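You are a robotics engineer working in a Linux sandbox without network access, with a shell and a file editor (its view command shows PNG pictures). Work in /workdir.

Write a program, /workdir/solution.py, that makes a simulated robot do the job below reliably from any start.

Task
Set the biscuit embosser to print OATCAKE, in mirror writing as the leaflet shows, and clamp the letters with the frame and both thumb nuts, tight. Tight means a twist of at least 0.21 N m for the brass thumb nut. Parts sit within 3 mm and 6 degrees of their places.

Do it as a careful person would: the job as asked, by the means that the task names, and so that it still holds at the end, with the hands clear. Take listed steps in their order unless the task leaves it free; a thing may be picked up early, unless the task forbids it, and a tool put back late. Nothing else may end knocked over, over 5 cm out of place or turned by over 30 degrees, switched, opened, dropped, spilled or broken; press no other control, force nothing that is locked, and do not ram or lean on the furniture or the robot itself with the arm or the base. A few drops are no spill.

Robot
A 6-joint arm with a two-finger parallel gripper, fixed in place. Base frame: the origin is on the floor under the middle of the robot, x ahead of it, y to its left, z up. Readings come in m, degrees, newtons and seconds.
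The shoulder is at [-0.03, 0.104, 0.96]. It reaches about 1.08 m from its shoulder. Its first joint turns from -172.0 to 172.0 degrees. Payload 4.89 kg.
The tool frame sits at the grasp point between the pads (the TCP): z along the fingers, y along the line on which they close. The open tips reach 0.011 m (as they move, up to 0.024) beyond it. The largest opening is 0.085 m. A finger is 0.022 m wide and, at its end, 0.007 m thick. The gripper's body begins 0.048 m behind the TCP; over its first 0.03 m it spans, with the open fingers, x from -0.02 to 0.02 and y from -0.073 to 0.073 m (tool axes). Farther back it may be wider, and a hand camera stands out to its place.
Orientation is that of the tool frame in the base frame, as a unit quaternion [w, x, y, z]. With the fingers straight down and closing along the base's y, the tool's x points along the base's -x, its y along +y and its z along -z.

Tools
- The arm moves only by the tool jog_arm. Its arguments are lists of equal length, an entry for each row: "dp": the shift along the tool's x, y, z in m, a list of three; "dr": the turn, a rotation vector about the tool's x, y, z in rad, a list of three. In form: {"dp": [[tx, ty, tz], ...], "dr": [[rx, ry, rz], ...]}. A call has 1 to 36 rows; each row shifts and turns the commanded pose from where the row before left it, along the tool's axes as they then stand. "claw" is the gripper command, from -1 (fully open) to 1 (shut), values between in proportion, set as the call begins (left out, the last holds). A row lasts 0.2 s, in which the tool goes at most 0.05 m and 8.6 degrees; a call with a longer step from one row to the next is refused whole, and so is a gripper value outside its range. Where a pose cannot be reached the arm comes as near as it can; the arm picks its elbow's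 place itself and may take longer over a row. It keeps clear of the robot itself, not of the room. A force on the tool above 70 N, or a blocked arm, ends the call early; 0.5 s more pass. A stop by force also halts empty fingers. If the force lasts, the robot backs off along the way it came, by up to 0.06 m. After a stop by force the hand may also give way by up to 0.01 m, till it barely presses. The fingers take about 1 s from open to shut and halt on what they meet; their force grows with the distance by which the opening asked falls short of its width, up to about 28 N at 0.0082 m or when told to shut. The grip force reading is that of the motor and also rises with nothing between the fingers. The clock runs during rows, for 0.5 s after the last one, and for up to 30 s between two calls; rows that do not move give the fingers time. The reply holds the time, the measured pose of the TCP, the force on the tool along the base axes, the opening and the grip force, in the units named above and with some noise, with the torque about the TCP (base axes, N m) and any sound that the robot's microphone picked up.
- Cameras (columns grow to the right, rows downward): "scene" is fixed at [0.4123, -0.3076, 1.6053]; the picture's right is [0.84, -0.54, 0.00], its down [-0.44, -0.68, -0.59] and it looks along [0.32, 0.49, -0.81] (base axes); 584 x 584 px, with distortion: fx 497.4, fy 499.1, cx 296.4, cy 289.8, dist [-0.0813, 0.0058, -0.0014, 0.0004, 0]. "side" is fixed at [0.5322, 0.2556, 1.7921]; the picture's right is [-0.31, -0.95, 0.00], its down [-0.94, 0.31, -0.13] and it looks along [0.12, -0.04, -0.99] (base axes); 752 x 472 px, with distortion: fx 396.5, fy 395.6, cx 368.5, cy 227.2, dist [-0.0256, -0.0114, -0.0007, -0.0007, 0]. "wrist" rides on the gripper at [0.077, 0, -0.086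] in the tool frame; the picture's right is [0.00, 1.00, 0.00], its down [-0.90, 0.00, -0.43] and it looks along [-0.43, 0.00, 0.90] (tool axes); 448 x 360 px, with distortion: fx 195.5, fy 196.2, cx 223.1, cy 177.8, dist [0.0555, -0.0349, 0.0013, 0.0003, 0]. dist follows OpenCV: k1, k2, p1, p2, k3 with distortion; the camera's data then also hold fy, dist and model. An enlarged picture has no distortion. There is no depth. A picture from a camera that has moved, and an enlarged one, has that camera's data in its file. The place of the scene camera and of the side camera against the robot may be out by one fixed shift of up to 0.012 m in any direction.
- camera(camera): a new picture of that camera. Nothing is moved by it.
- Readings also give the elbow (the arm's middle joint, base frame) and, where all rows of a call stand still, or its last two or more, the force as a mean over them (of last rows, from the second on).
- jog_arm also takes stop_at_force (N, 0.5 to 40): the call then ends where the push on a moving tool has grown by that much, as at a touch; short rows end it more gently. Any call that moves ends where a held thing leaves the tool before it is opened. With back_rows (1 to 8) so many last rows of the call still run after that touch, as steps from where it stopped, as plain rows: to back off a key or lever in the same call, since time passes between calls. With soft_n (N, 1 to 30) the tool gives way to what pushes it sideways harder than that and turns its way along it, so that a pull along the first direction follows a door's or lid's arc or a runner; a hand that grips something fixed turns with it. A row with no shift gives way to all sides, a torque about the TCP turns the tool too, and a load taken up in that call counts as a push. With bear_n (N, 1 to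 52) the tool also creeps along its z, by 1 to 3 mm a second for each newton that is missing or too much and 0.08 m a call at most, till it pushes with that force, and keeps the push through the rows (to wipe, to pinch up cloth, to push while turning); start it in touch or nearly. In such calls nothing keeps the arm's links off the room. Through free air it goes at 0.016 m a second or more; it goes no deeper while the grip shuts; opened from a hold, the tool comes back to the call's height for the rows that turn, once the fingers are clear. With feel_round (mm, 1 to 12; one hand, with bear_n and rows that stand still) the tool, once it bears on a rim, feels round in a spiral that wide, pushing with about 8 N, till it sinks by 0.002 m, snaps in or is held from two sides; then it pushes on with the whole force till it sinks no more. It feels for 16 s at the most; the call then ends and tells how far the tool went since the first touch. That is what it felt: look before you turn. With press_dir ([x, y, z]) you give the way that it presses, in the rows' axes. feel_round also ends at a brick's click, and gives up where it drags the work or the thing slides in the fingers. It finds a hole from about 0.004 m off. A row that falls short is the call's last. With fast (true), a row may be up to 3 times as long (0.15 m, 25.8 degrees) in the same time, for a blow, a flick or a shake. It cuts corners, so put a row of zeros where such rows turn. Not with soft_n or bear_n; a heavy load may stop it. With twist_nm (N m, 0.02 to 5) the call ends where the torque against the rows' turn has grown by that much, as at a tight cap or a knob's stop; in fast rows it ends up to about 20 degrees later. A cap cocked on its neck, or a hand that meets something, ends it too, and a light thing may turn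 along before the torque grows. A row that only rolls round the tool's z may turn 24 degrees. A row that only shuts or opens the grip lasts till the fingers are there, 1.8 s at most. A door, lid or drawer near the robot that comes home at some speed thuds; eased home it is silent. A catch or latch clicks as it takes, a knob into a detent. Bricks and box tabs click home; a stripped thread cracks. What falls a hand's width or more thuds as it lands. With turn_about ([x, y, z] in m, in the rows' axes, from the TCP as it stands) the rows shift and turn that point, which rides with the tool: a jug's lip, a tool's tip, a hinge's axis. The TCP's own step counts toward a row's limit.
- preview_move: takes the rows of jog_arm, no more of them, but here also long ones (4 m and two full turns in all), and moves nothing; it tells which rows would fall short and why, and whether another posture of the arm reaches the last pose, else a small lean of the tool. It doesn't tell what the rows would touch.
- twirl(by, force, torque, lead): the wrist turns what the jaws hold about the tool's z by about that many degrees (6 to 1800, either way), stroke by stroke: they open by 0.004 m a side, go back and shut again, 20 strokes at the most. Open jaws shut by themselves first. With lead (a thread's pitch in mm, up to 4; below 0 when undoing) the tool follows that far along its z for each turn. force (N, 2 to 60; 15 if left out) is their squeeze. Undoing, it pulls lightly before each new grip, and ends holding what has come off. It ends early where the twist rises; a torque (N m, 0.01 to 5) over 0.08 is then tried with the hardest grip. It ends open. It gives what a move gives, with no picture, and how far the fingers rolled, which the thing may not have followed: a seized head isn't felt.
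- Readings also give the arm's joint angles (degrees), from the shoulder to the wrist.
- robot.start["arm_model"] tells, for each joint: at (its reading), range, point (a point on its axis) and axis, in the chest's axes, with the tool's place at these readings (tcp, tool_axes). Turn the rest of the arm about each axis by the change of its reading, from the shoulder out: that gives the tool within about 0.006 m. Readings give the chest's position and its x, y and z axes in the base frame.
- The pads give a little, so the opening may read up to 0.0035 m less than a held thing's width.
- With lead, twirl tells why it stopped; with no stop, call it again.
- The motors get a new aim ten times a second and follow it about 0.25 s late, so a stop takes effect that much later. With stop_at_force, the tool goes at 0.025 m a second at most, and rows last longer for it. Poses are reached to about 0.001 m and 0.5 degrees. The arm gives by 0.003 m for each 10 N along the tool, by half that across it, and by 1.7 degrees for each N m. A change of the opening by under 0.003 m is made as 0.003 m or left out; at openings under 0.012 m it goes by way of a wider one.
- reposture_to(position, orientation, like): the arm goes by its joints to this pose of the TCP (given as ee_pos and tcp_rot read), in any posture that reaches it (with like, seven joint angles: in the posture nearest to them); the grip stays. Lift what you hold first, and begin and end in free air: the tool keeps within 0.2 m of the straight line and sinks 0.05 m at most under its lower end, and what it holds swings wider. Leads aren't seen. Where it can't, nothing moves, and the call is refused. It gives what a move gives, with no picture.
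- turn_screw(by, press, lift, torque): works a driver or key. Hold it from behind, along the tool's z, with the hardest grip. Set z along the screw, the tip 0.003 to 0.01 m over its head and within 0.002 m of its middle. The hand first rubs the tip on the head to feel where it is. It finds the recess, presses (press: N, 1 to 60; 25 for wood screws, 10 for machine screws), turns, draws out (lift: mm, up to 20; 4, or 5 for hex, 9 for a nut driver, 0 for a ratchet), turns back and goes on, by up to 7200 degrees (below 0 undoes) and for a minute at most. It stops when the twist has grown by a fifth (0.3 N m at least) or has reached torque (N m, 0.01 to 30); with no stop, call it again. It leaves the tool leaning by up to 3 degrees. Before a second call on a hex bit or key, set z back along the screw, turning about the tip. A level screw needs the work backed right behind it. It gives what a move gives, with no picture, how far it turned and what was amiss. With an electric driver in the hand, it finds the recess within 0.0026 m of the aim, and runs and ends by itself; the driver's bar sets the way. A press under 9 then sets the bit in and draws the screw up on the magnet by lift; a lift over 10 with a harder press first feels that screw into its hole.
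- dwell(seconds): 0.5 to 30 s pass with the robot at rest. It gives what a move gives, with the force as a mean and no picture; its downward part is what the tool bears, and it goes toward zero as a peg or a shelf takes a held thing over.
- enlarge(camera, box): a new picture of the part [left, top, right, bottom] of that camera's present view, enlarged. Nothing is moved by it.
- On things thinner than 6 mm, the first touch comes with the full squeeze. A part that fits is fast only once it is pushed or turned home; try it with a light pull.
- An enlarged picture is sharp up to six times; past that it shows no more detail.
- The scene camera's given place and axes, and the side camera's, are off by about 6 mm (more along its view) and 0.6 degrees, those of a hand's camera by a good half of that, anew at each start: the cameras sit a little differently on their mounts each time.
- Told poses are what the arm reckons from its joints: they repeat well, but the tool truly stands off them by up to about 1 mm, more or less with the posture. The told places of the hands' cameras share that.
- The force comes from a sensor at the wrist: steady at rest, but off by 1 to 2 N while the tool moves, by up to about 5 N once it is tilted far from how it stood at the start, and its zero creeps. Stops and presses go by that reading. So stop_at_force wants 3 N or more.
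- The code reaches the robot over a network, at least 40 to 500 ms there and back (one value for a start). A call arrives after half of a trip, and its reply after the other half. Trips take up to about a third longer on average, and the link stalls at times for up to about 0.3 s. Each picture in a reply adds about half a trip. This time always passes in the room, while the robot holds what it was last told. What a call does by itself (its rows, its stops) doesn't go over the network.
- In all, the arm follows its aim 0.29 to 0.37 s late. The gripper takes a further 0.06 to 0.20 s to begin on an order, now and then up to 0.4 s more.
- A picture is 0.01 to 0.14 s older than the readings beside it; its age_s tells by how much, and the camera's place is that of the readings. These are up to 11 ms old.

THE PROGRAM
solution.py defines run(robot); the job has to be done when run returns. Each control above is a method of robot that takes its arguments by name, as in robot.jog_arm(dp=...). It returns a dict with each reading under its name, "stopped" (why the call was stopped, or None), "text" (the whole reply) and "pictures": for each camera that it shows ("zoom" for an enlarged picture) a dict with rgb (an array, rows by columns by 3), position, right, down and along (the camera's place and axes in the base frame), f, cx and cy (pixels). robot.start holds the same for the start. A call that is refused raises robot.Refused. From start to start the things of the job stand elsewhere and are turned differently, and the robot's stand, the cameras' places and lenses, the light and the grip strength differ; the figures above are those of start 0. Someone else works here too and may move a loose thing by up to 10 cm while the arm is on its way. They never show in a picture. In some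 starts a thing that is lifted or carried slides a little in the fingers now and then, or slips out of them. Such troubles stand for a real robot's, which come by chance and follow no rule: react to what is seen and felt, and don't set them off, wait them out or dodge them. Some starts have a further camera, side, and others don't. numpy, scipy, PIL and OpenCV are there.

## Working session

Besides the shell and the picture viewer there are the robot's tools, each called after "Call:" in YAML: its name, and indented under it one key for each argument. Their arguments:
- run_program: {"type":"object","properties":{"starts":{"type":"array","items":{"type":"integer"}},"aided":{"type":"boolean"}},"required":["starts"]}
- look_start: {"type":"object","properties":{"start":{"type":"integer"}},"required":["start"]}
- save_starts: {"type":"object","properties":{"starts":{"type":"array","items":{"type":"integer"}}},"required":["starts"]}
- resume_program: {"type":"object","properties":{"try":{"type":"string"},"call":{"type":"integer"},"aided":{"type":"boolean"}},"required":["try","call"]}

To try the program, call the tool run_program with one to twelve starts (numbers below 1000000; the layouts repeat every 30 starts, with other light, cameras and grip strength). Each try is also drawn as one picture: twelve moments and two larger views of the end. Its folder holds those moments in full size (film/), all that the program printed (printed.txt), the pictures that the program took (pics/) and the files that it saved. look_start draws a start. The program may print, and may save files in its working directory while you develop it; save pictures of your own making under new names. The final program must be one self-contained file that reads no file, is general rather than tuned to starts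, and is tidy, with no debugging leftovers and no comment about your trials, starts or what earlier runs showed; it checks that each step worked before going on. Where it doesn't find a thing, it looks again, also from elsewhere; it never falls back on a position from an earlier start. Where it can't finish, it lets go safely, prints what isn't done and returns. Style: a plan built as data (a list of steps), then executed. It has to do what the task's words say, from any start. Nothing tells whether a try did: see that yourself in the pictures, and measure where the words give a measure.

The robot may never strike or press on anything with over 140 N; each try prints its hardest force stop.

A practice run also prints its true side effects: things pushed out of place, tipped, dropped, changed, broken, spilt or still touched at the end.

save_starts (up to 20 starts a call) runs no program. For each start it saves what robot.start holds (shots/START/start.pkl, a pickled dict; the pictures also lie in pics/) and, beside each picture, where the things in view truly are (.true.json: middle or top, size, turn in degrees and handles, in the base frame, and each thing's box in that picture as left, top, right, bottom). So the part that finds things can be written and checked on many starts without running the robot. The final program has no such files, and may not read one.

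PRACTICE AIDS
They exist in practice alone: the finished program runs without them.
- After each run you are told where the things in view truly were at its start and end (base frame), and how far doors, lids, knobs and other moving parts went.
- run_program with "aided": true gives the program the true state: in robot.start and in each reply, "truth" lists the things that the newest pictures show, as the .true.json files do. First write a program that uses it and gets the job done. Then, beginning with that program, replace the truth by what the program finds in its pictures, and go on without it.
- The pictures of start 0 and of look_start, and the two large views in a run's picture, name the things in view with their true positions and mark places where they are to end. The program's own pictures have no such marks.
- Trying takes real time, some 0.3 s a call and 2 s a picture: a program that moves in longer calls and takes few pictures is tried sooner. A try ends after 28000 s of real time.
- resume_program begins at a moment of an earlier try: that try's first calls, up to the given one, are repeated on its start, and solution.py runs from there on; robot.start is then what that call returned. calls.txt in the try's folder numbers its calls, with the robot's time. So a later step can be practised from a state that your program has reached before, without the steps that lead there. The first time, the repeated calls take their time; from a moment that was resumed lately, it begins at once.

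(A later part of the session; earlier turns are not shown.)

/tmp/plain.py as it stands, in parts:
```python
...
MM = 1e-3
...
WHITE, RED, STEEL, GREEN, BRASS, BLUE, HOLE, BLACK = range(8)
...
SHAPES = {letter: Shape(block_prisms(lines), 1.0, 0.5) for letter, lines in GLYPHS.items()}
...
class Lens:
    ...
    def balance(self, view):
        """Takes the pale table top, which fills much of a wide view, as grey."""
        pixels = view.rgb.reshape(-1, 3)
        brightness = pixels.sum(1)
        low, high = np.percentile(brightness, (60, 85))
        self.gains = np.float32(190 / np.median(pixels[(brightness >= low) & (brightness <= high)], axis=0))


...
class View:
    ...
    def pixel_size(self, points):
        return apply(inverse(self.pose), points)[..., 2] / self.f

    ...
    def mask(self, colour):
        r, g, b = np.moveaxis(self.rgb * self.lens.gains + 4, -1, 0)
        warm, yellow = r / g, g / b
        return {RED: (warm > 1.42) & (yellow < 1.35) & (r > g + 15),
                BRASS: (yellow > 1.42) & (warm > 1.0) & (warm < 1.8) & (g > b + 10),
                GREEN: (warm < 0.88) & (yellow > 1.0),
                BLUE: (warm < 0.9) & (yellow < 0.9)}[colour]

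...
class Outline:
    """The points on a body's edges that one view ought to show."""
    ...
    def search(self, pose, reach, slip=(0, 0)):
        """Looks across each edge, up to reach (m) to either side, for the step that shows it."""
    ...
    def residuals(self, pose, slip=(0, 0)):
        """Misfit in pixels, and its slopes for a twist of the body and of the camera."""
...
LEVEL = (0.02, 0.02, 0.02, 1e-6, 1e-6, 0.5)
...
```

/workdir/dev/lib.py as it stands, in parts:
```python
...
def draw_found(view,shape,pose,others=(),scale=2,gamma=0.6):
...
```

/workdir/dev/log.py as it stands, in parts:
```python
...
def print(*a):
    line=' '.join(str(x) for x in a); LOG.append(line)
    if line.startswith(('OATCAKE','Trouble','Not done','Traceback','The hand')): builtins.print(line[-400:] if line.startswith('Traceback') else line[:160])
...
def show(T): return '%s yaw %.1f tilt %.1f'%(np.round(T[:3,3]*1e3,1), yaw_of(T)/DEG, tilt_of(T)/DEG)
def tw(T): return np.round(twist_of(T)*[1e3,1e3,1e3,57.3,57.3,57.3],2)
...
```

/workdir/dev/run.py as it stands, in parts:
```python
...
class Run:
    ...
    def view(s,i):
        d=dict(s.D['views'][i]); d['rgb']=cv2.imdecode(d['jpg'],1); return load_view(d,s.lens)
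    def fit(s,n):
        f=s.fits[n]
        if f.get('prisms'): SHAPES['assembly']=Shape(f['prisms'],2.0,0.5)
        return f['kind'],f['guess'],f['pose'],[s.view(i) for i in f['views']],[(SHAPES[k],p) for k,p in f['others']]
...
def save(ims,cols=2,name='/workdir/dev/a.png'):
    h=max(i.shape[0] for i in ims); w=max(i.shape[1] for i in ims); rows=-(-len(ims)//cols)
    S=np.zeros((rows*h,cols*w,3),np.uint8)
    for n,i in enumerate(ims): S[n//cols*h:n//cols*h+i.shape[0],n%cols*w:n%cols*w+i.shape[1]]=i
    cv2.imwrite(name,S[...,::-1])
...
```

Call:
run_program:
  starts: [107,47,90,91,96,99,102,103,105,106,108,110]

```text
start 107: the program ran to its end; ended at 1044 s after 683 calls; force stops 0; side effects: none; picture: runs/028_start107/film.png
truly, at the start (base frame, m): embosser bed middle [0.815, 0.15, 0.774], turned -90.0 degrees; letter o block middle [0.773, 0.365, 0.766], turned -37.0 degrees; letter a block middle [0.893, -0.17, 0.766], turned -102.0 degrees; letter t block middle [0.75, 0.444, 0.765], turned -132.0 degrees; letter c block middle [0.914, 0.146, 0.766], turned -74.0 degrees; letter a block middle [0.712, -0.202, 0.766], turned -83.0 degrees; letter k block middle [0.59, 0.027, 0.755], turned 127.0 degrees; letter e block middle [0.818, -0.204, 0.766], turned 122.0 degrees; clamp frame middle [0.675, 0.15, 0.767], turned -90.0 degrees; brass thumb nut middle [0.578, 0.342, 0.748], turned -90.0 degrees; brass thumb nut middle [0.651, -0.137, 0.758], turned 156.0 degrees; blue prep board middle [0.785, 0.15, 0.752], turned -90.0 degrees
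truly, at the end (base frame, m): embosser bed middle [0.813, 0.15, 0.774], turned -90.0 degrees; letter o block middle [0.813, 0.072, 0.777], turned -90.0 degrees; letter a block middle [0.813, 0.098, 0.777], turned -90.0 degrees; letter t block middle [0.813, 0.124, 0.777], turned -90.0 degrees; letter c block middle [0.814, 0.15, 0.777], turned -90.0 degrees; letter a block middle [0.814, 0.176, 0.777], turned -90.0 degrees; letter k block middle [0.814, 0.201, 0.777], turned -90.0 degrees; letter e block middle [0.814, 0.227, 0.777], turned -90.0 degrees; clamp frame middle [0.814, 0.15, 0.775], turned -91.0 degrees; brass thumb nut middle [0.814, 0.262, 0.786], turned -81.0 degrees; brass thumb nut middle [0.813, 0.038, 0.786], turned 12.0 degrees; letter l block middle [0.765, -0.05, 0.766], turned -81.0 degrees; blue prep board middle [0.785, 0.15, 0.752], turned -90.0 degrees; embosser leaflet middle [1.058, 0.15, 0.873], turned -90.0 degrees
Trouble at 'set letter 5, A': the A does not sit in its place
OATCAKE is set and clamped; the nuts took 0.43 and 0.41 N m

start 47: the program ran to its end; ended at 1162 s after 713 calls; force stops 0; side effects: none; picture: runs/028_start47/film.png
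truly, at the start (base frame, m): embosser bed middle [0.815, 0.15, 0.774], turned -90.0 degrees; letter o block middle [0.773, 0.365, 0.766], turned -37.0 degrees; letter a block middle [0.893, -0.17, 0.766], turned -102.0 degrees; letter t block middle [0.75, 0.444, 0.765], turned -132.0 degrees; letter c block middle [0.914, 0.146, 0.766], turned -74.0 degrees; letter a block middle [0.712, -0.202, 0.766], turned -83.0 degrees; letter k block middle [0.59, 0.027, 0.755], turned 127.0 degrees; letter e block middle [0.818, -0.204, 0.766], turned 122.0 degrees; clamp frame middle [0.675, 0.15, 0.767], turned -90.0 degrees; brass thumb nut middle [0.578, 0.342, 0.748], turned -90.0 degrees; brass thumb nut middle [0.651, -0.137, 0.758], turned 156.0 degrees; lemon curd pot middle [0.425, -0.527, 0.763], turned -90.0 degrees; gooseberry pot middle [0.5, -0.527, 0.763], turned -90.0 degrees; raspberry pot middle [0.575, -0.527, 0.763], turned -90.0 degrees; plum pot middle [0.65, -0.527, 0.763], turned -90.0 degrees; jam holder middle [0.565, -0.617, 0.75], turned 0.0 degrees
truly, at the end (base frame, m): embosser bed middle [0.815, 0.15, 0.774], turned -90.0 degrees; letter o block middle [0.815, 0.072, 0.777], turned -90.0 degrees; letter a block middle [0.815, 0.097, 0.777], turned -90.0 degrees; letter t block middle [0.815, 0.123, 0.777], turned -90.0 degrees; letter c block middle [0.815, 0.15, 0.777], turned -90.0 degrees; letter a block middle [0.815, 0.176, 0.777], turned -90.0 degrees; letter k block middle [0.815, 0.202, 0.777], turned -90.0 degrees; letter e block middle [0.815, 0.228, 0.777], turned -90.0 degrees; clamp frame middle [0.815, 0.149, 0.775], turned -91.0 degrees; brass thumb nut middle [0.815, 0.262, 0.786], turned -76.0 degrees; brass thumb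 nut middle [0.814, 0.038, 0.786], turned 24.0 degrees; letter l block middle [0.765, -0.05, 0.766], turned -81.0 degrees; blue prep board middle [0.785, 0.15, 0.752], turned -90.0 degrees; embosser leaflet middle [1.058, 0.15, 0.873], turned -90.0 degrees
truly, parts that move: counter bell button slides from 0 (shut) to 4 (open) mm: -0 at the start, -0 to -0 on the way, -0 at the end; next customer button slides from 0 (shut) to 4 (open) mm: -0 at the start, -0 to -0 on the way, -0 at the end
Trouble at 'turn the right nut to 0.36 N m': the bed is not where it was
OATCAKE is set and clamped; the nuts took 0.38 and 0.38 N m

start 90: the program ran to its end; ended at 1256 s after 609 calls; force stops 0; side effects: none; picture: runs/028_start90/film.png
truly, at the start (base frame, m): embosser bed middle [0.865, 0.2, 0.774], turned -90.0 degrees; letter o block middle [0.934, 0.275, 0.766], turned -87.0 degrees; letter a block middle [0.908, -0.115, 0.766], turned -168.0 degrees; letter t block middle [0.97, 0.429, 0.765], turned 74.0 degrees; letter c block middle [0.955, 0.107, 0.766], turned 10.0 degrees; letter a block middle [0.694, -0.051, 0.766], turned 43.0 degrees; letter k block middle [0.674, 0.41, 0.765], turned -98.0 degrees; letter e block middle [0.798, 0.117, 0.766], turned -86.0 degrees; clamp frame middle [0.725, 0.2, 0.767], turned -90.0 degrees; brass thumb nut middle [0.655, 0.493, 0.75], turned 157.0 degrees; brass thumb nut middle [0.655, -0.115, 0.75], turned 18.0 degrees; letter l block middle [0.815, 0.0, 0.766], turned -81.0 degrees; blue prep board middle [0.835, 0.2, 0.752], turned -90.0 degrees
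truly, at the end (base frame, m): embosser bed middle [0.865, 0.2, 0.774], turned -90.0 degrees; letter o block middle [0.864, 0.122, 0.778], turned -90.0 degrees; letter a block middle [0.865, 0.226, 0.777], turned -90.0 degrees; letter t block middle [0.865, 0.174, 0.777], turned -90.0 degrees; letter c block middle [0.865, 0.2, 0.778], turned -90.0 degrees; letter a block middle [0.864, 0.148, 0.777], turned -90.0 degrees; letter k block middle [0.865, 0.252, 0.777], turned -90.0 degrees; letter e block middle [0.865, 0.278, 0.778], turned -90.0 degrees; clamp frame middle [0.865, 0.2, 0.775], turned -90.0 degrees; brass thumb nut middle [0.707, 0.522, 0.764], turned 174.0 degrees; brass thumb nut middle [0.864, 0.088, 0.787], turned 33.0 degrees; letter l block middle [0.815, 0.0, 0.766], turned -81.0 degrees; blue prep board middle [0.835, 0.2, 0.752], turned -90.0 degrees; embosser leaflet middle [1.108, 0.2, 0.873], turned -90.0 degrees
truly, parts that move: counter bell button slides from 0 (shut) to 4 (open) mm: -0 at the start, -0 to -0 on the way, -0 at the end; next customer button slides from 0 (shut) to 4 (open) mm: -0 at the start, -0 to -0 on the way, -0 at the end
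Trouble at 'put the left nut on its stud': the nut has slipped from the fingers
Trouble at 'put the left nut on its stud': there is no way to take hold of the nut
Trouble at 'put the left nut on its stud': there is no way to take hold of the nut
Trouble at 'put the left nut on its stud': there is no way to take hold of the nut
Trouble at 'put the left nut on its stud': there is no way to take hold of the nut
Trouble at 'put the left nut on its stud': there is no way to take hold of the nut
Trouble at 'put the left nut on its stud': there is no way to take hold of the nut
Not done: put the left nut on its stud
Not done: run the left nut down
Not done: bring the left nut onto the frame
Not done: turn the right nut to 0.15 N m
Not done: turn the left nut to 0.15 N m
Not done: turn the right nut to 0.36 N m
Not done: turn the left nut to 0.36 N m
Not done: check the result

start 91: the program ran to its end; ended at 1364 s after 808 calls; force stops 0; side effects: none; picture: runs/028_start91/film.png
truly, at the start (base frame, m): embosser bed middle [0.784, 0.178, 0.774], turned 104.0 degrees; letter o block middle [0.886, 0.407, 0.766], turned 151.0 degrees; letter a block middle [0.912, -0.075, 0.766], turned -88.0 degrees; letter t block middle [0.792, 0.429, 0.765], turned -17.0 degrees; letter c block middle [0.892, 0.107, 0.766], turned 5.0 degrees; letter a block middle [0.639, -0.085, 0.766], turned 3.0 degrees; letter k block middle [0.594, 0.295, 0.755], turned -133.0 degrees; letter e block middle [0.774, -0.16, 0.766], turned -56.0 degrees; clamp frame middle [0.675, 0.2, 0.767], turned -90.0 degrees; brass thumb nut middle [0.723, 0.427, 0.758], turned 10.0 degrees; brass thumb nut middle [0.605, 0.212, 0.75], turned 78.0 degrees; letter l block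 middle [0.765, 0.0, 0.766], turned -81.0 degrees; blue prep board middle [0.785, 0.2, 0.752], turned -90.0 degrees
truly, at the end (base frame, m): embosser bed middle [0.784, 0.178, 0.774], turned 103.0 degrees; letter o block middle [0.802, 0.102, 0.777], turned 103.0 degrees; letter a block middle [0.796, 0.128, 0.777], turned -77.0 degrees; letter t block middle [0.79, 0.153, 0.777], turned -77.0 degrees; letter c block middle [0.784, 0.178, 0.777], turned -77.0 degrees; letter a block middle [0.778, 0.203, 0.777], turned -77.0 degrees; letter k block middle [0.772, 0.228, 0.777], turned -77.0 degrees; letter e block middle [0.766, 0.254, 0.777], turned -77.0 degrees; clamp frame middle [0.784, 0.178, 0.775], turned -77.0 degrees; brass thumb nut middle [0.809, 0.069, 0.786], turned 21.0 degrees; brass thumb nut middle [0.758, 0.287, 0.786], turned -61.0 degrees; letter l block middle [0.765, 0.0, 0.766], turned -81.0 degrees; blue prep board middle [0.785, 0.2, 0.752], turned -90.0 degrees; embosser leaflet middle [1.058, 0.2, 0.873], turned -90.0 degrees
truly, parts that move: counter bell button slides from 0 (shut) to 4 (open) mm: -0 at the start, -0 to -0 on the way, -0 at the end; next customer button slides from 0 (shut) to 4 (open) mm: -0 at the start, -0 to -0 on the way, -0 at the end
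Trouble at 'set letter 5, A': the arm was stopped on its way (stopped in row 4: the held thing left the tool; the commanded pose is now the measured one)
Trouble at 'lay the frame over the letters': the frame has slipped from the fingers
Trouble at 'lay the frame over the letters': the frame does not sit in its place
OATCAKE is set and clamped; the nuts took 0.38 and 0.36 N m

start 96: the program ran to its end; ended at 1271 s after 700 calls; force stops 0; side effects: none; picture: runs/028_start96/film.png
truly, at the start (base frame, m): embosser bed middle [0.801, 0.175, 0.774], turned -89.0 degrees; letter o block middle [0.874, 0.294, 0.766], turned -57.0 degrees; letter a block middle [0.774, -0.166, 0.766], turned 112.0 degrees; letter t block middle [0.88, 0.46, 0.765], turned 111.0 degrees; letter c block middle [0.871, 0.12, 0.766], turned -3.0 degrees; letter a block middle [0.655, -0.029, 0.766], turned 23.0 degrees; letter k block middle [0.543, 0.216, 0.755], turned 100.0 degrees; letter e block middle [0.693, -0.161, 0.766], turned -65.0 degrees; clamp frame middle [0.625, 0.2, 0.767], turned -90.0 degrees; brass thumb nut middle [0.53, 0.311, 0.748], turned -19.0 degrees; brass thumb nut middle [0.57, -0.073, 0.758], turned -147.0 degrees; gooseberry pot middle [0.45, -0.477, 0.763], turned -90.0 degrees; raspberry pot middle [0.525, -0.477, 0.763], turned -90.0 degrees; lemon curd pot middle [0.375, -0.477, 0.763], turned -90.0 degrees; plum pot middle [0.6, -0.477, 0.763], turned -90.0 degrees; apricot pot middle [0.675, -0.477, 0.763], turned -90.0 degrees
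truly, at the end (base frame, m): embosser bed middle [0.8, 0.175, 0.774], turned -89.0 degrees; letter o block middle [0.801, 0.097, 0.777], turned -90.0 degrees; letter a block middle [0.8, 0.201, 0.777], turned -89.0 degrees; letter t block middle [0.801, 0.148, 0.777], turned -89.0 degrees; letter c block middle [0.801, 0.175, 0.777], turned -89.0 degrees; letter a block middle [0.801, 0.123, 0.777], turned -90.0 degrees; letter k block middle [0.8, 0.226, 0.777], turned -89.0 degrees; letter e block middle [0.8, 0.252, 0.777], turned -90.0 degrees; clamp frame middle [0.8, 0.175, 0.775], turned -90.0 degrees; brass thumb nut middle [0.799, 0.287, 0.786], turned -9.0 degrees; brass thumb nut middle [0.801, 0.063, 0.786], turned 89.0 degrees; letter l block middle [0.715, 0.0, 0.766], turned -81.0 degrees; blue prep board middle [0.735, 0.2, 0.752], turned -90.0 degrees; embosser leaflet middle [1.008, 0.2, 0.873], turned -90.0 degrees
truly, parts that move: ticket lever turns from 0 (shut) to 55 (open) degrees: -0 at the start, -0 to -0 on the way, -0 at the end; counter bell button slides from 0 (shut) to 4 (open) mm: -0 at the start, -0 to -0 on the way, -0 at the end; next customer button slides from 0 (shut) to 4 (open) mm: -0 at the start, -0 to -0 on the way, -0 at the end
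OATCAKE is set and clamped; the nuts took 0.36 and 0.39 N m

start 99: the program ran to its end; ended at 1166 s after 716 calls; force stops 0; side effects: none; picture: runs/028_start99/film.png
truly, at the start (base frame, m): embosser bed middle [0.915, 0.15, 0.774], turned -90.0 degrees; letter o block middle [0.968, 0.318, 0.766], turned -140.0 degrees; letter a block middle [0.844, -0.181, 0.766], turned -169.0 degrees; letter t block middle [0.851, 0.496, 0.765], turned -161.0 degrees; letter c block middle [0.938, -0.048, 0.766], turned -86.0 degrees; letter a block middle [0.756, -0.17, 0.766], turned -14.0 degrees; letter k block middle [0.678, 0.184, 0.755], turned 84.0 degrees; letter e block middle [1.022, -0.082, 0.766], turned 168.0 degrees; clamp frame middle [0.775, 0.15, 0.767], turned -90.0 degrees; brass thumb nut middle [0.785, 0.518, 0.758], turned -99.0 degrees; brass thumb nut middle [0.705, -0.117, 0.75], turned -21.0 degrees; lemon curd pot middle [0.525, -0.527, 0.763], turned -90.0 degrees; gooseberry pot middle [0.6, -0.527, 0.763], turned -90.0 degrees; raspberry pot middle [0.675, -0.527, 0.763], turned -90.0 degrees
truly, at the end (base frame, m): embosser bed middle [0.914, 0.15, 0.774], turned -90.0 degrees; letter o block middle [0.914, 0.072, 0.777], turned -91.0 degrees; letter a block middle [0.914, 0.098, 0.777], turned -91.0 degrees; letter t block middle [0.914, 0.124, 0.777], turned -90.0 degrees; letter c block middle [0.915, 0.15, 0.777], turned -90.0 degrees; letter a block middle [0.915, 0.176, 0.777], turned -90.0 degrees; letter k block middle [0.915, 0.202, 0.777], turned -90.0 degrees; letter e block middle [0.915, 0.228, 0.777], turned -91.0 degrees; clamp frame middle [0.914, 0.15, 0.775], turned -91.0 degrees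; brass thumb nut middle [0.913, 0.038, 0.786], turned -100.0 degrees; brass thumb nut middle [0.915, 0.262, 0.786], turned -163.0 degrees; letter l block middle [0.865, -0.05, 0.766], turned -81.0 degrees; blue prep board middle [0.885, 0.15, 0.752], turned -90.0 degrees; embosser leaflet middle [1.158, 0.15, 0.873], turned -90.0 degrees
truly, parts that move: ticket lever turns from 0 (shut) to 55 (open) degrees: -0 at the start, -0 to -0 on the way, -0 at the end; next customer button slides from 0 (shut) to 4 (open) mm: -0 at the start, -0 to -0 on the way, -0 at the end
OATCAKE is set and clamped; the nuts took 0.38 and 0.36 N m

start 102: the program ran to its end; ended at 1479 s after 870 calls; force stops 0; side effects: none; picture: runs/028_start102/film.png
truly, at the start (base frame, m): embosser bed middle [0.865, 0.2, 0.774], turned -90.0 degrees; letter o block middle [0.981, 0.157, 0.766], turned -176.0 degrees; letter a block middle [0.798, -0.133, 0.766], turned -159.0 degrees; letter t block middle [0.822, 0.538, 0.765], turned -87.0 degrees; letter c block middle [0.954, 0.077, 0.766], turned 129.0 degrees; letter a block middle [0.74, -0.14, 0.766], turned 25.0 degrees; letter k block middle [0.673, 0.383, 0.765], turned -51.0 degrees; letter e block middle [0.903, -0.109, 0.766], turned 25.0 degrees; clamp frame middle [0.725, 0.2, 0.767], turned -90.0 degrees; brass thumb nut middle [0.71, 0.445, 0.758], turned -179.0 degrees; brass thumb nut middle [0.668, 0.209, 0.758], turned -89.0 degrees
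truly, at the end (base frame, m): embosser bed middle [0.864, 0.2, 0.774], turned -91.0 degrees; letter o block middle [0.864, 0.122, 0.777], turned 89.0 degrees; letter a block middle [0.864, 0.148, 0.777], turned -91.0 degrees; letter t block middle [0.864, 0.174, 0.777], turned -91.0 degrees; letter c block middle [0.865, 0.2, 0.777], turned -90.0 degrees; letter a block middle [0.865, 0.226, 0.777], turned -91.0 degrees; letter k block middle [0.865, 0.252, 0.777], turned -91.0 degrees; letter e block middle [0.865, 0.278, 0.777], turned -91.0 degrees; clamp frame middle [0.864, 0.2, 0.775], turned -91.0 degrees; brass thumb nut middle [0.865, 0.312, 0.786], turned -166.0 degrees; brass thumb nut middle [0.863, 0.088, 0.786], turned -88.0 degrees; letter l block middle [0.815, 0.0, 0.766], turned -81.0 degrees; blue prep board middle [0.835, 0.2, 0.752], turned -90.0 degrees; embosser leaflet middle [1.108, 0.2, 0.873], turned -90.0 degrees
truly, parts that move: counter bell button slides from 0 (shut) to 4 (open) mm: -0 at the start, -0 to -0 on the way, -0 at the end; next customer button slides from 0 (shut) to 4 (open) mm: -0 at the start, -0 to -0 on the way, -0 at the end
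Trouble at 'put the left nut on its stud': the nut is not where it was
OATCAKE is set and clamped; the nuts took 0.35 and 0.31 N m

start 103: the program ran to its end; ended at 1196 s after 705 calls; force stops 0; side effects: none; picture: runs/028_start103/film.png
truly, at the start (base frame, m): embosser bed middle [0.893, 0.062, 0.774], turned -125.0 degrees; letter o block middle [0.833, 0.275, 0.766], turned -146.0 degrees; letter a block middle [0.794, -0.178, 0.766], turned 25.0 degrees; letter t block middle [0.831, 0.325, 0.765], turned -68.0 degrees; letter c block middle [0.905, -0.1, 0.766], turned -86.0 degrees; letter a block middle [0.637, -0.026, 0.756], turned 89.0 degrees; letter k block middle [0.653, 0.123, 0.762], turned -114.0 degrees; letter e block middle [0.872, -0.229, 0.766], turned 39.0 degrees; clamp frame middle [0.725, 0.1, 0.767], turned -90.0 degrees; brass thumb nut middle [0.648, 0.398, 0.748], turned -58.0 degrees; brass thumb nut middle [0.735, -0.229, 0.758], turned 170.0 degrees; letter l block middle [0.815, -0.1, 0.766], turned -81.0 degrees
truly, at the end (base frame, m): embosser bed middle [0.89, 0.063, 0.774], turned -118.0 degrees; letter o block middle [0.853, -0.006, 0.777], turned -118.0 degrees; letter a block middle [0.866, 0.017, 0.777], turned -118.0 degrees; letter t block middle [0.878, 0.04, 0.777], turned -118.0 degrees; letter c block middle [0.89, 0.063, 0.777], turned -118.0 degrees; letter a block middle [0.903, 0.086, 0.777], turned -118.0 degrees; letter k block middle [0.915, 0.108, 0.777], turned -118.0 degrees; letter e block middle [0.927, 0.132, 0.777], turned -118.0 degrees; clamp frame middle [0.891, 0.064, 0.775], turned -119.0 degrees; brass thumb nut middle [0.943, 0.162, 0.786], turned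 -64.0 degrees; brass thumb nut middle [0.837, -0.036, 0.786], turned 180.0 degrees; letter l block middle [0.815, -0.1, 0.766], turned -81.0 degrees; blue prep board middle [0.835, 0.1, 0.752], turned -90.0 degrees; embosser leaflet middle [1.108, 0.1, 0.873], turned -90.0 degrees
OATCAKE is set and clamped; the nuts took 0.41 and 0.39 N m

start 105: the program ran to its end; ended at 584 s after 274 calls; force stops 0; side effects: none; picture: runs/028_start105/film.png
truly, at the start (base frame, m): embosser bed middle [0.839, 0.134, 0.774], turned 87.0 degrees; letter o block middle [0.758, 0.175, 0.766], turned -177.0 degrees; letter a block middle [0.82, -0.248, 0.766], turned -64.0 degrees; letter t block middle [0.787, 0.349, 0.765], turned 4.0 degrees; letter c block middle [0.763, 0.106, 0.766], turned 108.0 degrees; letter a block middle [0.603, 0.14, 0.762], turned -96.0 degrees; letter k block middle [0.592, 0.191, 0.755], turned 87.0 degrees; letter e block middle [0.893, -0.244, 0.766], turned 23.0 degrees; clamp frame middle [0.675, 0.1, 0.767], turned -90.0 degrees; brass thumb nut middle [0.632, 0.31, 0.758], turned -165.0 degrees; brass thumb nut middle [0.642, -0.078, 0.758], turned -128.0 degrees; gooseberry pot middle [0.5, -0.577, 0.763], turned -90.0 degrees; raspberry pot middle [0.575, -0.577, 0.763], turned -90.0 degrees; lemon curd pot middle [0.425, -0.577, 0.763], turned -90.0 degrees; plum pot middle [0.65, -0.577, 0.763], turned -90.0 degrees; apricot pot middle [0.725, -0.577, 0.763], turned -90.0 degrees
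truly, at the end (base frame, m): embosser bed middle [0.839, 0.134, 0.774], turned 87.0 degrees; letter o block middle [0.758, 0.175, 0.766], turned -177.0 degrees; letter a block middle [0.82, -0.248, 0.766], turned -64.0 degrees; letter t block middle [0.787, 0.349, 0.765], turned 4.0 degrees; letter c block middle [0.763, 0.106, 0.766], turned 108.0 degrees; letter a block middle [0.603, 0.14, 0.762], turned -96.0 degrees; letter k block middle [0.592, 0.191, 0.755], turned 87.0 degrees; letter e block middle [0.893, -0.244, 0.766], turned 23.0 degrees; clamp frame middle [0.675, 0.1, 0.767], turned -90.0 degrees; brass thumb nut middle [0.632, 0.31, 0.758], turned -165.0 degrees; brass thumb nut middle [0.642, -0.078, 0.758], turned -128.0 degrees; letter l block middle [0.765, -0.1, 0.766], turned -81.0 degrees; blue prep board middle [0.785, 0.1, 0.752], turned -90.0 degrees
Trouble at 'bring the bed within reach': not found: the board with the frame on it
Trouble at 'bring the bed within reach': not found: the board with the frame on it
Trouble at 'bring the bed within reach': not found: the board with the frame on it
Trouble at 'bring the bed within reach': not found: the board with the frame on it
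Trouble at 'bring the bed within reach': not found: the board with the frame on it
Trouble at 'bring the bed within reach': not found: the board with the frame on it
Trouble at 'bring the bed within reach': not found: the board with the frame on it
Not done: bring the bed within reach
Not done: set letter 3, T
Not done: set letter 2, A
Not done: set letter 1, O
Not done: set letter 7, E
Not done: set letter 6, K
Not done: set letter 5, A
Not done: set letter 4, C
Not done: check the letters
Not done: lay the frame over the letters
Not done: put the right nut on its stud
Not done: run the right nut down
Not done: put the left nut on its stud
Not done: run the left nut down
Not done: bring the left nut onto the frame
Not done: turn the right nut to 0.15 N m
Not done: turn the left nut to 0.15 N m
Not done: turn the right nut to 0.36 N m
Not done: turn the left nut to 0.36 N m
Not done: check the result

start 106: the program ran to its end; ended at 1222 s after 719 calls; force stops 0; side effects: none; picture: runs/028_start106/film.png
truly, at the start (base frame, m): embosser bed middle [0.903, 0.198, 0.774], turned 96.0 degrees; letter o block middle [0.828, 0.412, 0.766], turned 58.0 degrees; letter a block middle [0.913, -0.111, 0.766], turned -80.0 degrees; letter t block middle [0.906, 0.51, 0.765], turned 79.0 degrees; letter c block middle [0.958, -0.016, 0.766], turned -133.0 degrees; letter a block middle [0.647, 0.078, 0.756], turned 176.0 degrees; letter k block middle [0.634, 0.516, 0.751], turned 148.0 degrees; letter e block middle [0.941, -0.066, 0.766], turned 96.0 degrees; clamp frame middle [0.725, 0.2, 0.767], turned -90.0 degrees; brass thumb nut middle [0.76, 0.531, 0.758], turned -76.0 degrees; brass thumb nut middle [0.654, 0.228, 0.75],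 turned -90.0 degrees; letter l block middle [0.815, 0.0, 0.766], turned -81.0 degrees
truly, at the end (base frame, m): embosser bed middle [0.902, 0.198, 0.774], turned 96.0 degrees; letter o block middle [0.911, 0.12, 0.777], turned 96.0 degrees; letter a block middle [0.908, 0.146, 0.777], turned -84.0 degrees; letter t block middle [0.906, 0.172, 0.777], turned -84.0 degrees; letter c block middle [0.903, 0.197, 0.777], turned -84.0 degrees; letter a block middle [0.9, 0.223, 0.777], turned -84.0 degrees; letter k block middle [0.897, 0.25, 0.777], turned -84.0 degrees; letter e block middle [0.894, 0.275, 0.777], turned -84.0 degrees; clamp frame middle [0.902, 0.197, 0.775], turned -84.0 degrees; brass thumb nut middle [0.89, 0.309, 0.786], turned -60.0 degrees; brass thumb nut middle [0.915, 0.086, 0.786], turned 121.0 degrees; letter l block middle [0.815, 0.0, 0.766], turned -81.0 degrees; blue prep board middle [0.835, 0.2, 0.752], turned -90.0 degrees; embosser leaflet middle [1.108, 0.2, 0.873], turned -90.0 degrees; letter r block middle [0.905, 0.47, 0.766], turned -94.0 degrees
truly, parts that move: ticket lever turns from 0 (shut) to 55 (open) degrees: -0 at the start, -0 to -0 on the way, -0 at the end; counter bell button slides from 0 (shut) to 4 (open) mm: -0 at the start, -0 to -0 on the way, -0 at the end
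OATCAKE is set and clamped; the nuts took 0.36 and 0.39 N m

start 108: the program ran to its end; ended at 1067 s after 649 calls; force stops 0; side effects: none; picture: runs/028_start108/film.png
truly, at the start (base frame, m): embosser bed middle [0.844, 0.07, 0.774], turned 78.0 degrees; letter o block middle [0.928, 0.028, 0.766], turned -180.0 degrees; letter a block middle [0.927, -0.182, 0.766], turned -114.0 degrees; letter t block middle [0.755, 0.106, 0.765], turned 26.0 degrees; letter c block middle [0.855, -0.1, 0.766], turned -86.0 degrees; letter a block middle [0.703, -0.16, 0.766], turned 57.0 degrees; letter k block middle [0.701, 0.463, 0.765], turned -147.0 degrees; letter e block middle [0.786, -0.15, 0.766], turned -9.0 degrees; clamp frame middle [0.675, 0.1, 0.767], turned -90.0 degrees; brass thumb nut middle [0.722, 0.391, 0.758], turned -170.0 degrees; brass thumb nut middle [0.642, -0.163, 0.758], turned -26.0 degrees
truly, at the end (base frame, m): embosser bed middle [0.842, 0.07, 0.774], turned 78.0 degrees; letter o block middle [0.826, -0.007, 0.777], turned -102.0 degrees; letter a block middle [0.848, 0.095, 0.777], turned -102.0 degrees; letter t block middle [0.837, 0.045, 0.777], turned -102.0 degrees; letter c block middle [0.842, 0.07, 0.777], turned -102.0 degrees; letter a block middle [0.832, 0.019, 0.777], turned -102.0 degrees; letter k block middle [0.853, 0.12, 0.777], turned -102.0 degrees; letter e block middle [0.859, 0.146, 0.777], turned -103.0 degrees; clamp frame middle [0.842, 0.07, 0.775], turned -102.0 degrees; brass thumb nut middle [0.866, 0.179, 0.786], turned 177.0 degrees; brass thumb nut middle [0.819, -0.04, 0.786], turned -170.0 degrees; letter l block middle [0.765, -0.1, 0.766], turned -81.0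 degrees; blue prep board middle [0.785, 0.1, 0.752], turned -90.0 degrees; embosser leaflet middle [1.058, 0.1, 0.873], turned -90.0 degrees
truly, parts that move: ticket lever turns from 0 (shut) to 55 (open) degrees: -0 at the start, -0 to -0 on the way, -0 at the end; counter bell button slides from 0 (shut) to 4 (open) mm: -0 at the start, -0 to -0 on the way, -0 at the end; next customer button slides from 0 (shut) to 4 (open) mm: -0 at the start, -0 to -0 on the way, -0 at the end
OATCAKE is set and clamped; the nuts took 0.42 and 0.40 N m

start 110: the program ran to its end; ended at 1409 s after 766 calls; force stops 0; side effects: none; picture: runs/028_start110/film.png
truly, at the start (base frame, m): embosser bed middle [0.865, 0.15, 0.774], turned -90.0 degrees; letter o block middle [0.972, 0.149, 0.766], turned -53.0 degrees; letter a block middle [0.992, -0.108, 0.766], turned -39.0 degrees; letter t block middle [0.853, 0.475, 0.765], turned 8.0 degrees; letter c block middle [0.935, -0.064, 0.766], turned 15.0 degrees; letter a block middle [0.701, -0.066, 0.766], turned -98.0 degrees; letter k block middle [0.653, 0.167, 0.762], turned -107.0 degrees; letter e block middle [0.915, -0.203, 0.766], turned 92.0 degrees; clamp frame middle [0.725, 0.15, 0.767], turned -90.0 degrees; brass thumb nut middle [0.786, 0.278, 0.758], turned -41.0 degrees; brass thumb nut middle [0.712, -0.212, 0.758], turned -49.0 degrees
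truly, at the end (base frame, m): embosser bed middle [0.865, 0.15, 0.774], turned -90.0 degrees; letter o block middle [0.865, 0.072, 0.777], turned -90.0 degrees; letter a block middle [0.865, 0.176, 0.777], turned -90.0 degrees; letter t block middle [0.865, 0.124, 0.777], turned -90.0 degrees; letter c block middle [0.865, 0.15, 0.777], turned -90.0 degrees; letter a block middle [0.865, 0.098, 0.777], turned -90.0 degrees; letter k block middle [0.865, 0.202, 0.777], turned -90.0 degrees; letter e block middle [0.865, 0.228, 0.777], turned -90.0 degrees; clamp frame middle [0.865, 0.151, 0.775], turned -90.0 degrees; brass thumb nut middle [0.865, 0.038, 0.786], turned -43.0 degrees; brass thumb nut middle [0.865, 0.262, 0.786], turned -164.0 degrees; letter l block middle [0.815, -0.05, 0.766], turned -81.0 degrees; blue prep board middle [0.835, 0.15, 0.752], turned -90.0 degrees; embosser leaflet middle [1.108, 0.15, 0.873], turned -90.0 degrees
truly, parts that move: queue back button slides from 0 (shut) to 4 (open) mm: -0 at the start, -0 to -0 on the way, -0 at the end
OATCAKE is set and clamped; the nuts took 0.40 and 0.42 N m
```

```bash
cd /workdir/dev; head -30 ../runs/028_start105/log.txt | cut -c1-200; python3 - <<'EOF'
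from run import *
R=Run('028_start105'); ims=[]
for i in range(4):
    v=R.view(i); R.lens.balance(v); print(R.lens.gains)
    m=np.zeros_like(v.rgb); m[v.mask(BLUE)]=(0,0,255); m[v.mask(GREEN)]=(0,255,0); m[v.mask(RED)]=(255,0,0); m[v.mask(BRASS)]=(255,255,0)
    ims+=[np.uint8(v.rgb),np.uint8(m)]
save(ims,4)
EOF
```

```text
#0 t0 v0 survey
       fit0 board v [0] [-0.47  2.74  1.43  0.    0.    0.04] 0.95
       fit1 frame v [1, 2, 3] [-5.7  -5.94  1.04  0.   -0.    0.23] 0.75
       fit2 frame v [1, 2, 3] [-4.85 -5.11  1.3   0.32  0.    0.19] 0.74
       fit3 board v [6] [-0.19  2.03  1.75  0.   -0.    0.25] 0.97
       fit4 frame v [7, 8, 9] [-7.13 -6.5   0.73  0.   -0.   -0.68] 0.74
       fit5 frame v [7, 8, 9] [-4.72 -4.6   1.38  0.68 -0.05 -0.7 ] 0.70
       fit6 board v [13] [-0.71  1.85  3.1   0.   -0.    0.16] 0.92
       fit7 frame v [14, 15, 16] [-7.89 -4.84  0.53  0.   -0.    0.04] 0.74
       fit8 frame v [14, 15, 16] [-7.22 -4.32  0.72  0.31 -0.03  0.06] 0.72
Trouble at 'bring the bed within reach': not found: the board with the frame on it
#38 t81 v19 let_go
#39 t83 v19 survey
       fit9 board v [19] [-0.28  2.46  1.44  0.    0.   -0.09] 0.97
       fit10 frame v [20, 21, 22] [-6.09 -6.41  0.99  0.    0.    0.15] 0.74
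       fit11 frame v [20, 21, 22] [-3.72 -4.3   1.77  0.71  0.02  0.05] 0.71
       fit12 board v [25] [-0.02  1.92  1.83  0.   -0.    0.1 ] 0.96
       fit13 frame v [26, 27, 28] [-7.34 -5.79  0.7   0.   -0.    0.04] 0.73
       fit14 frame v [26, 27, 28] [-4.61 -3.71  1.46  0.76 -0.04  0.09] 0.72
       fit15 board v [32] [-0.63  1.94  2.81  0.   -0.    0.06] 0.95
       fit16 frame v [33, 34, 35] [-7.57 -5.58  0.95  0.   -0.    0.02] 0.72
       fit17 frame v [33, 34, 35] [-4.98 -3.64  1.65  0.77 -0.06  0.1 ] 0.72
Trouble at 'bring the bed within reach': not found: the board with the frame on it
#77 t164 v38 let_go
#78 t166 v38 survey
       fit18 board v [38] [-0.54  2.11  1.76  0.   -0.    0.04] 0.96
       fit19 frame v [39, 40, 41] [-5.71 -5.98  1.04  0.   -0.    0.15] 0.73
       fit20 frame v [39, 40, 41] [-3.49 -4.28  1.64  0.55 -0.04  0.23] 0.71
       fit21 board v [44] [-0.01  1.76  1.82  0.   -0.    0.1 ] 0.96
       fit22 frame v [45, 46, 47] [-7.65 -7.83  0.91  0.   -0.   -0.51] 0.76
[0.91346157 1.027027   1.1875    ]
[2.0652175 1.637931  1.4179105]
[1.8095238 1.4179105 1.2101911]
[2.235294  1.7431192 1.4728682]
```

View /workdir/dev/a.png

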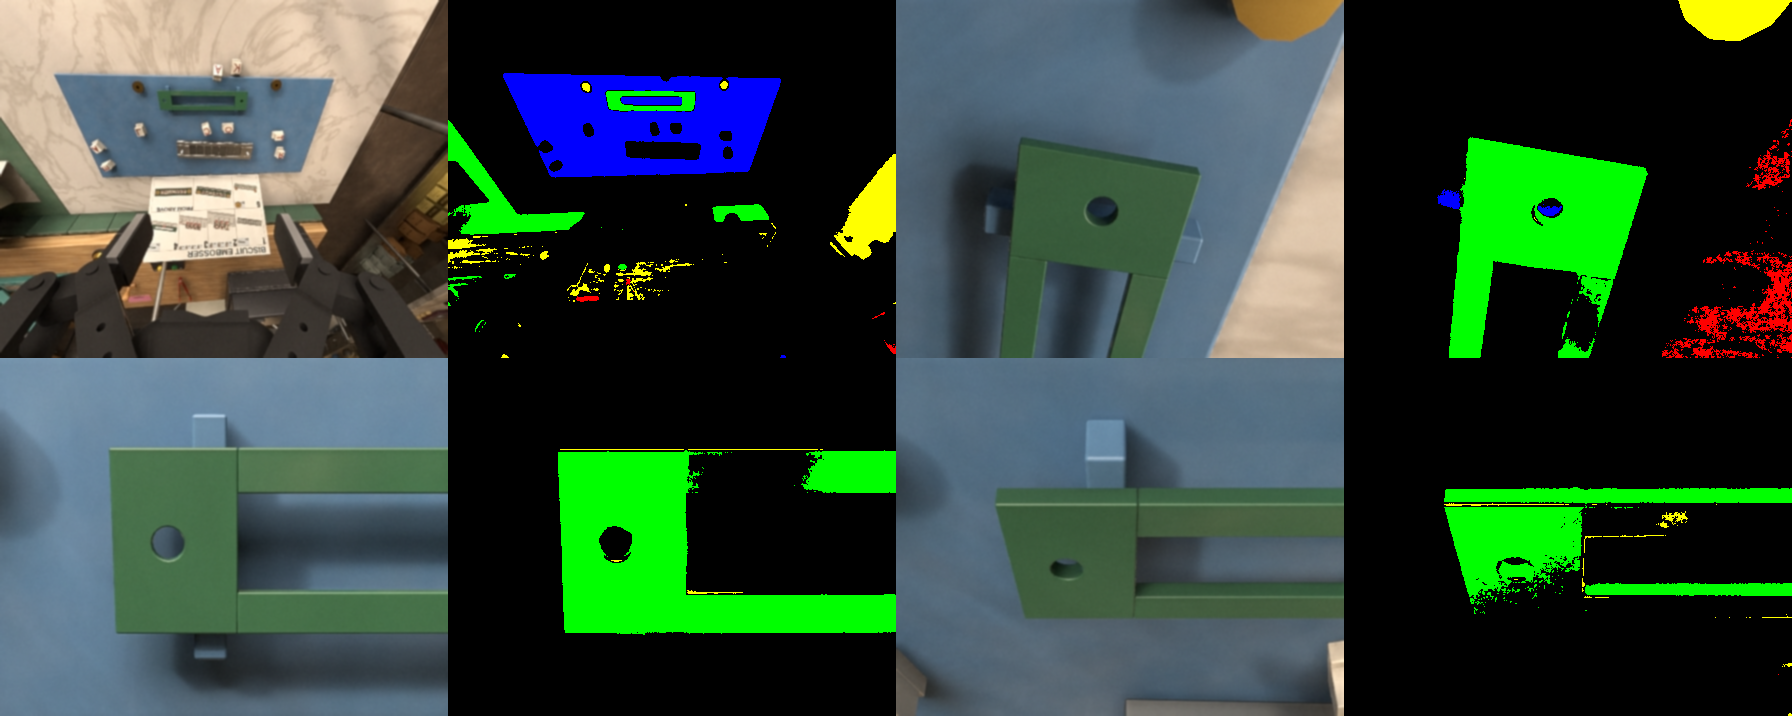

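```bash
cd /workdir/dev && python3 - <<'EOF'
from run import *
R=Run('028_start105'); R.lens.balance(R.view(0)); R.lens.mount=np.eye(4)
k,g,p,V,O=R.fit(1)
p,s=fit(SHAPES['frame'],g,V,(),LEVEL,(12,7,4,2,1,0.6),calibrate=True); print(show(p),s,tw(R.lens.mount))
save([draw_found(v,SHAPES['frame'],p,(),1.3,1) for v in V],3)
for v in V:
    o=Outline(v,SHAPES['frame'],p,()); o.search(p,0.6*MM); m=o.residuals(p)[0]
    print('trust %.2f'%np.average(o.trust,weights=o.weights),'close %.2f'%np.mean(abs(m[o.trust>0.5])<1.2),'px %.2f'%(v.pixel_size(p[:3,3])*1e3))
EOF
```

```text
[676.33  98.03 764.63] yaw -89.99 tilt 0.00 0.746532056992291 [ 4.13 -2.71 -2.97  0.3   0.29 -0.17]
trust 0.58 close 0.97 px 0.44
trust 1.00 close 0.97 px 0.29
trust 1.00 close 0.98 px 0.30
trust 1.00 close 1.00 px 0.30
trust 0.21 close 0.89 px 0.20
```

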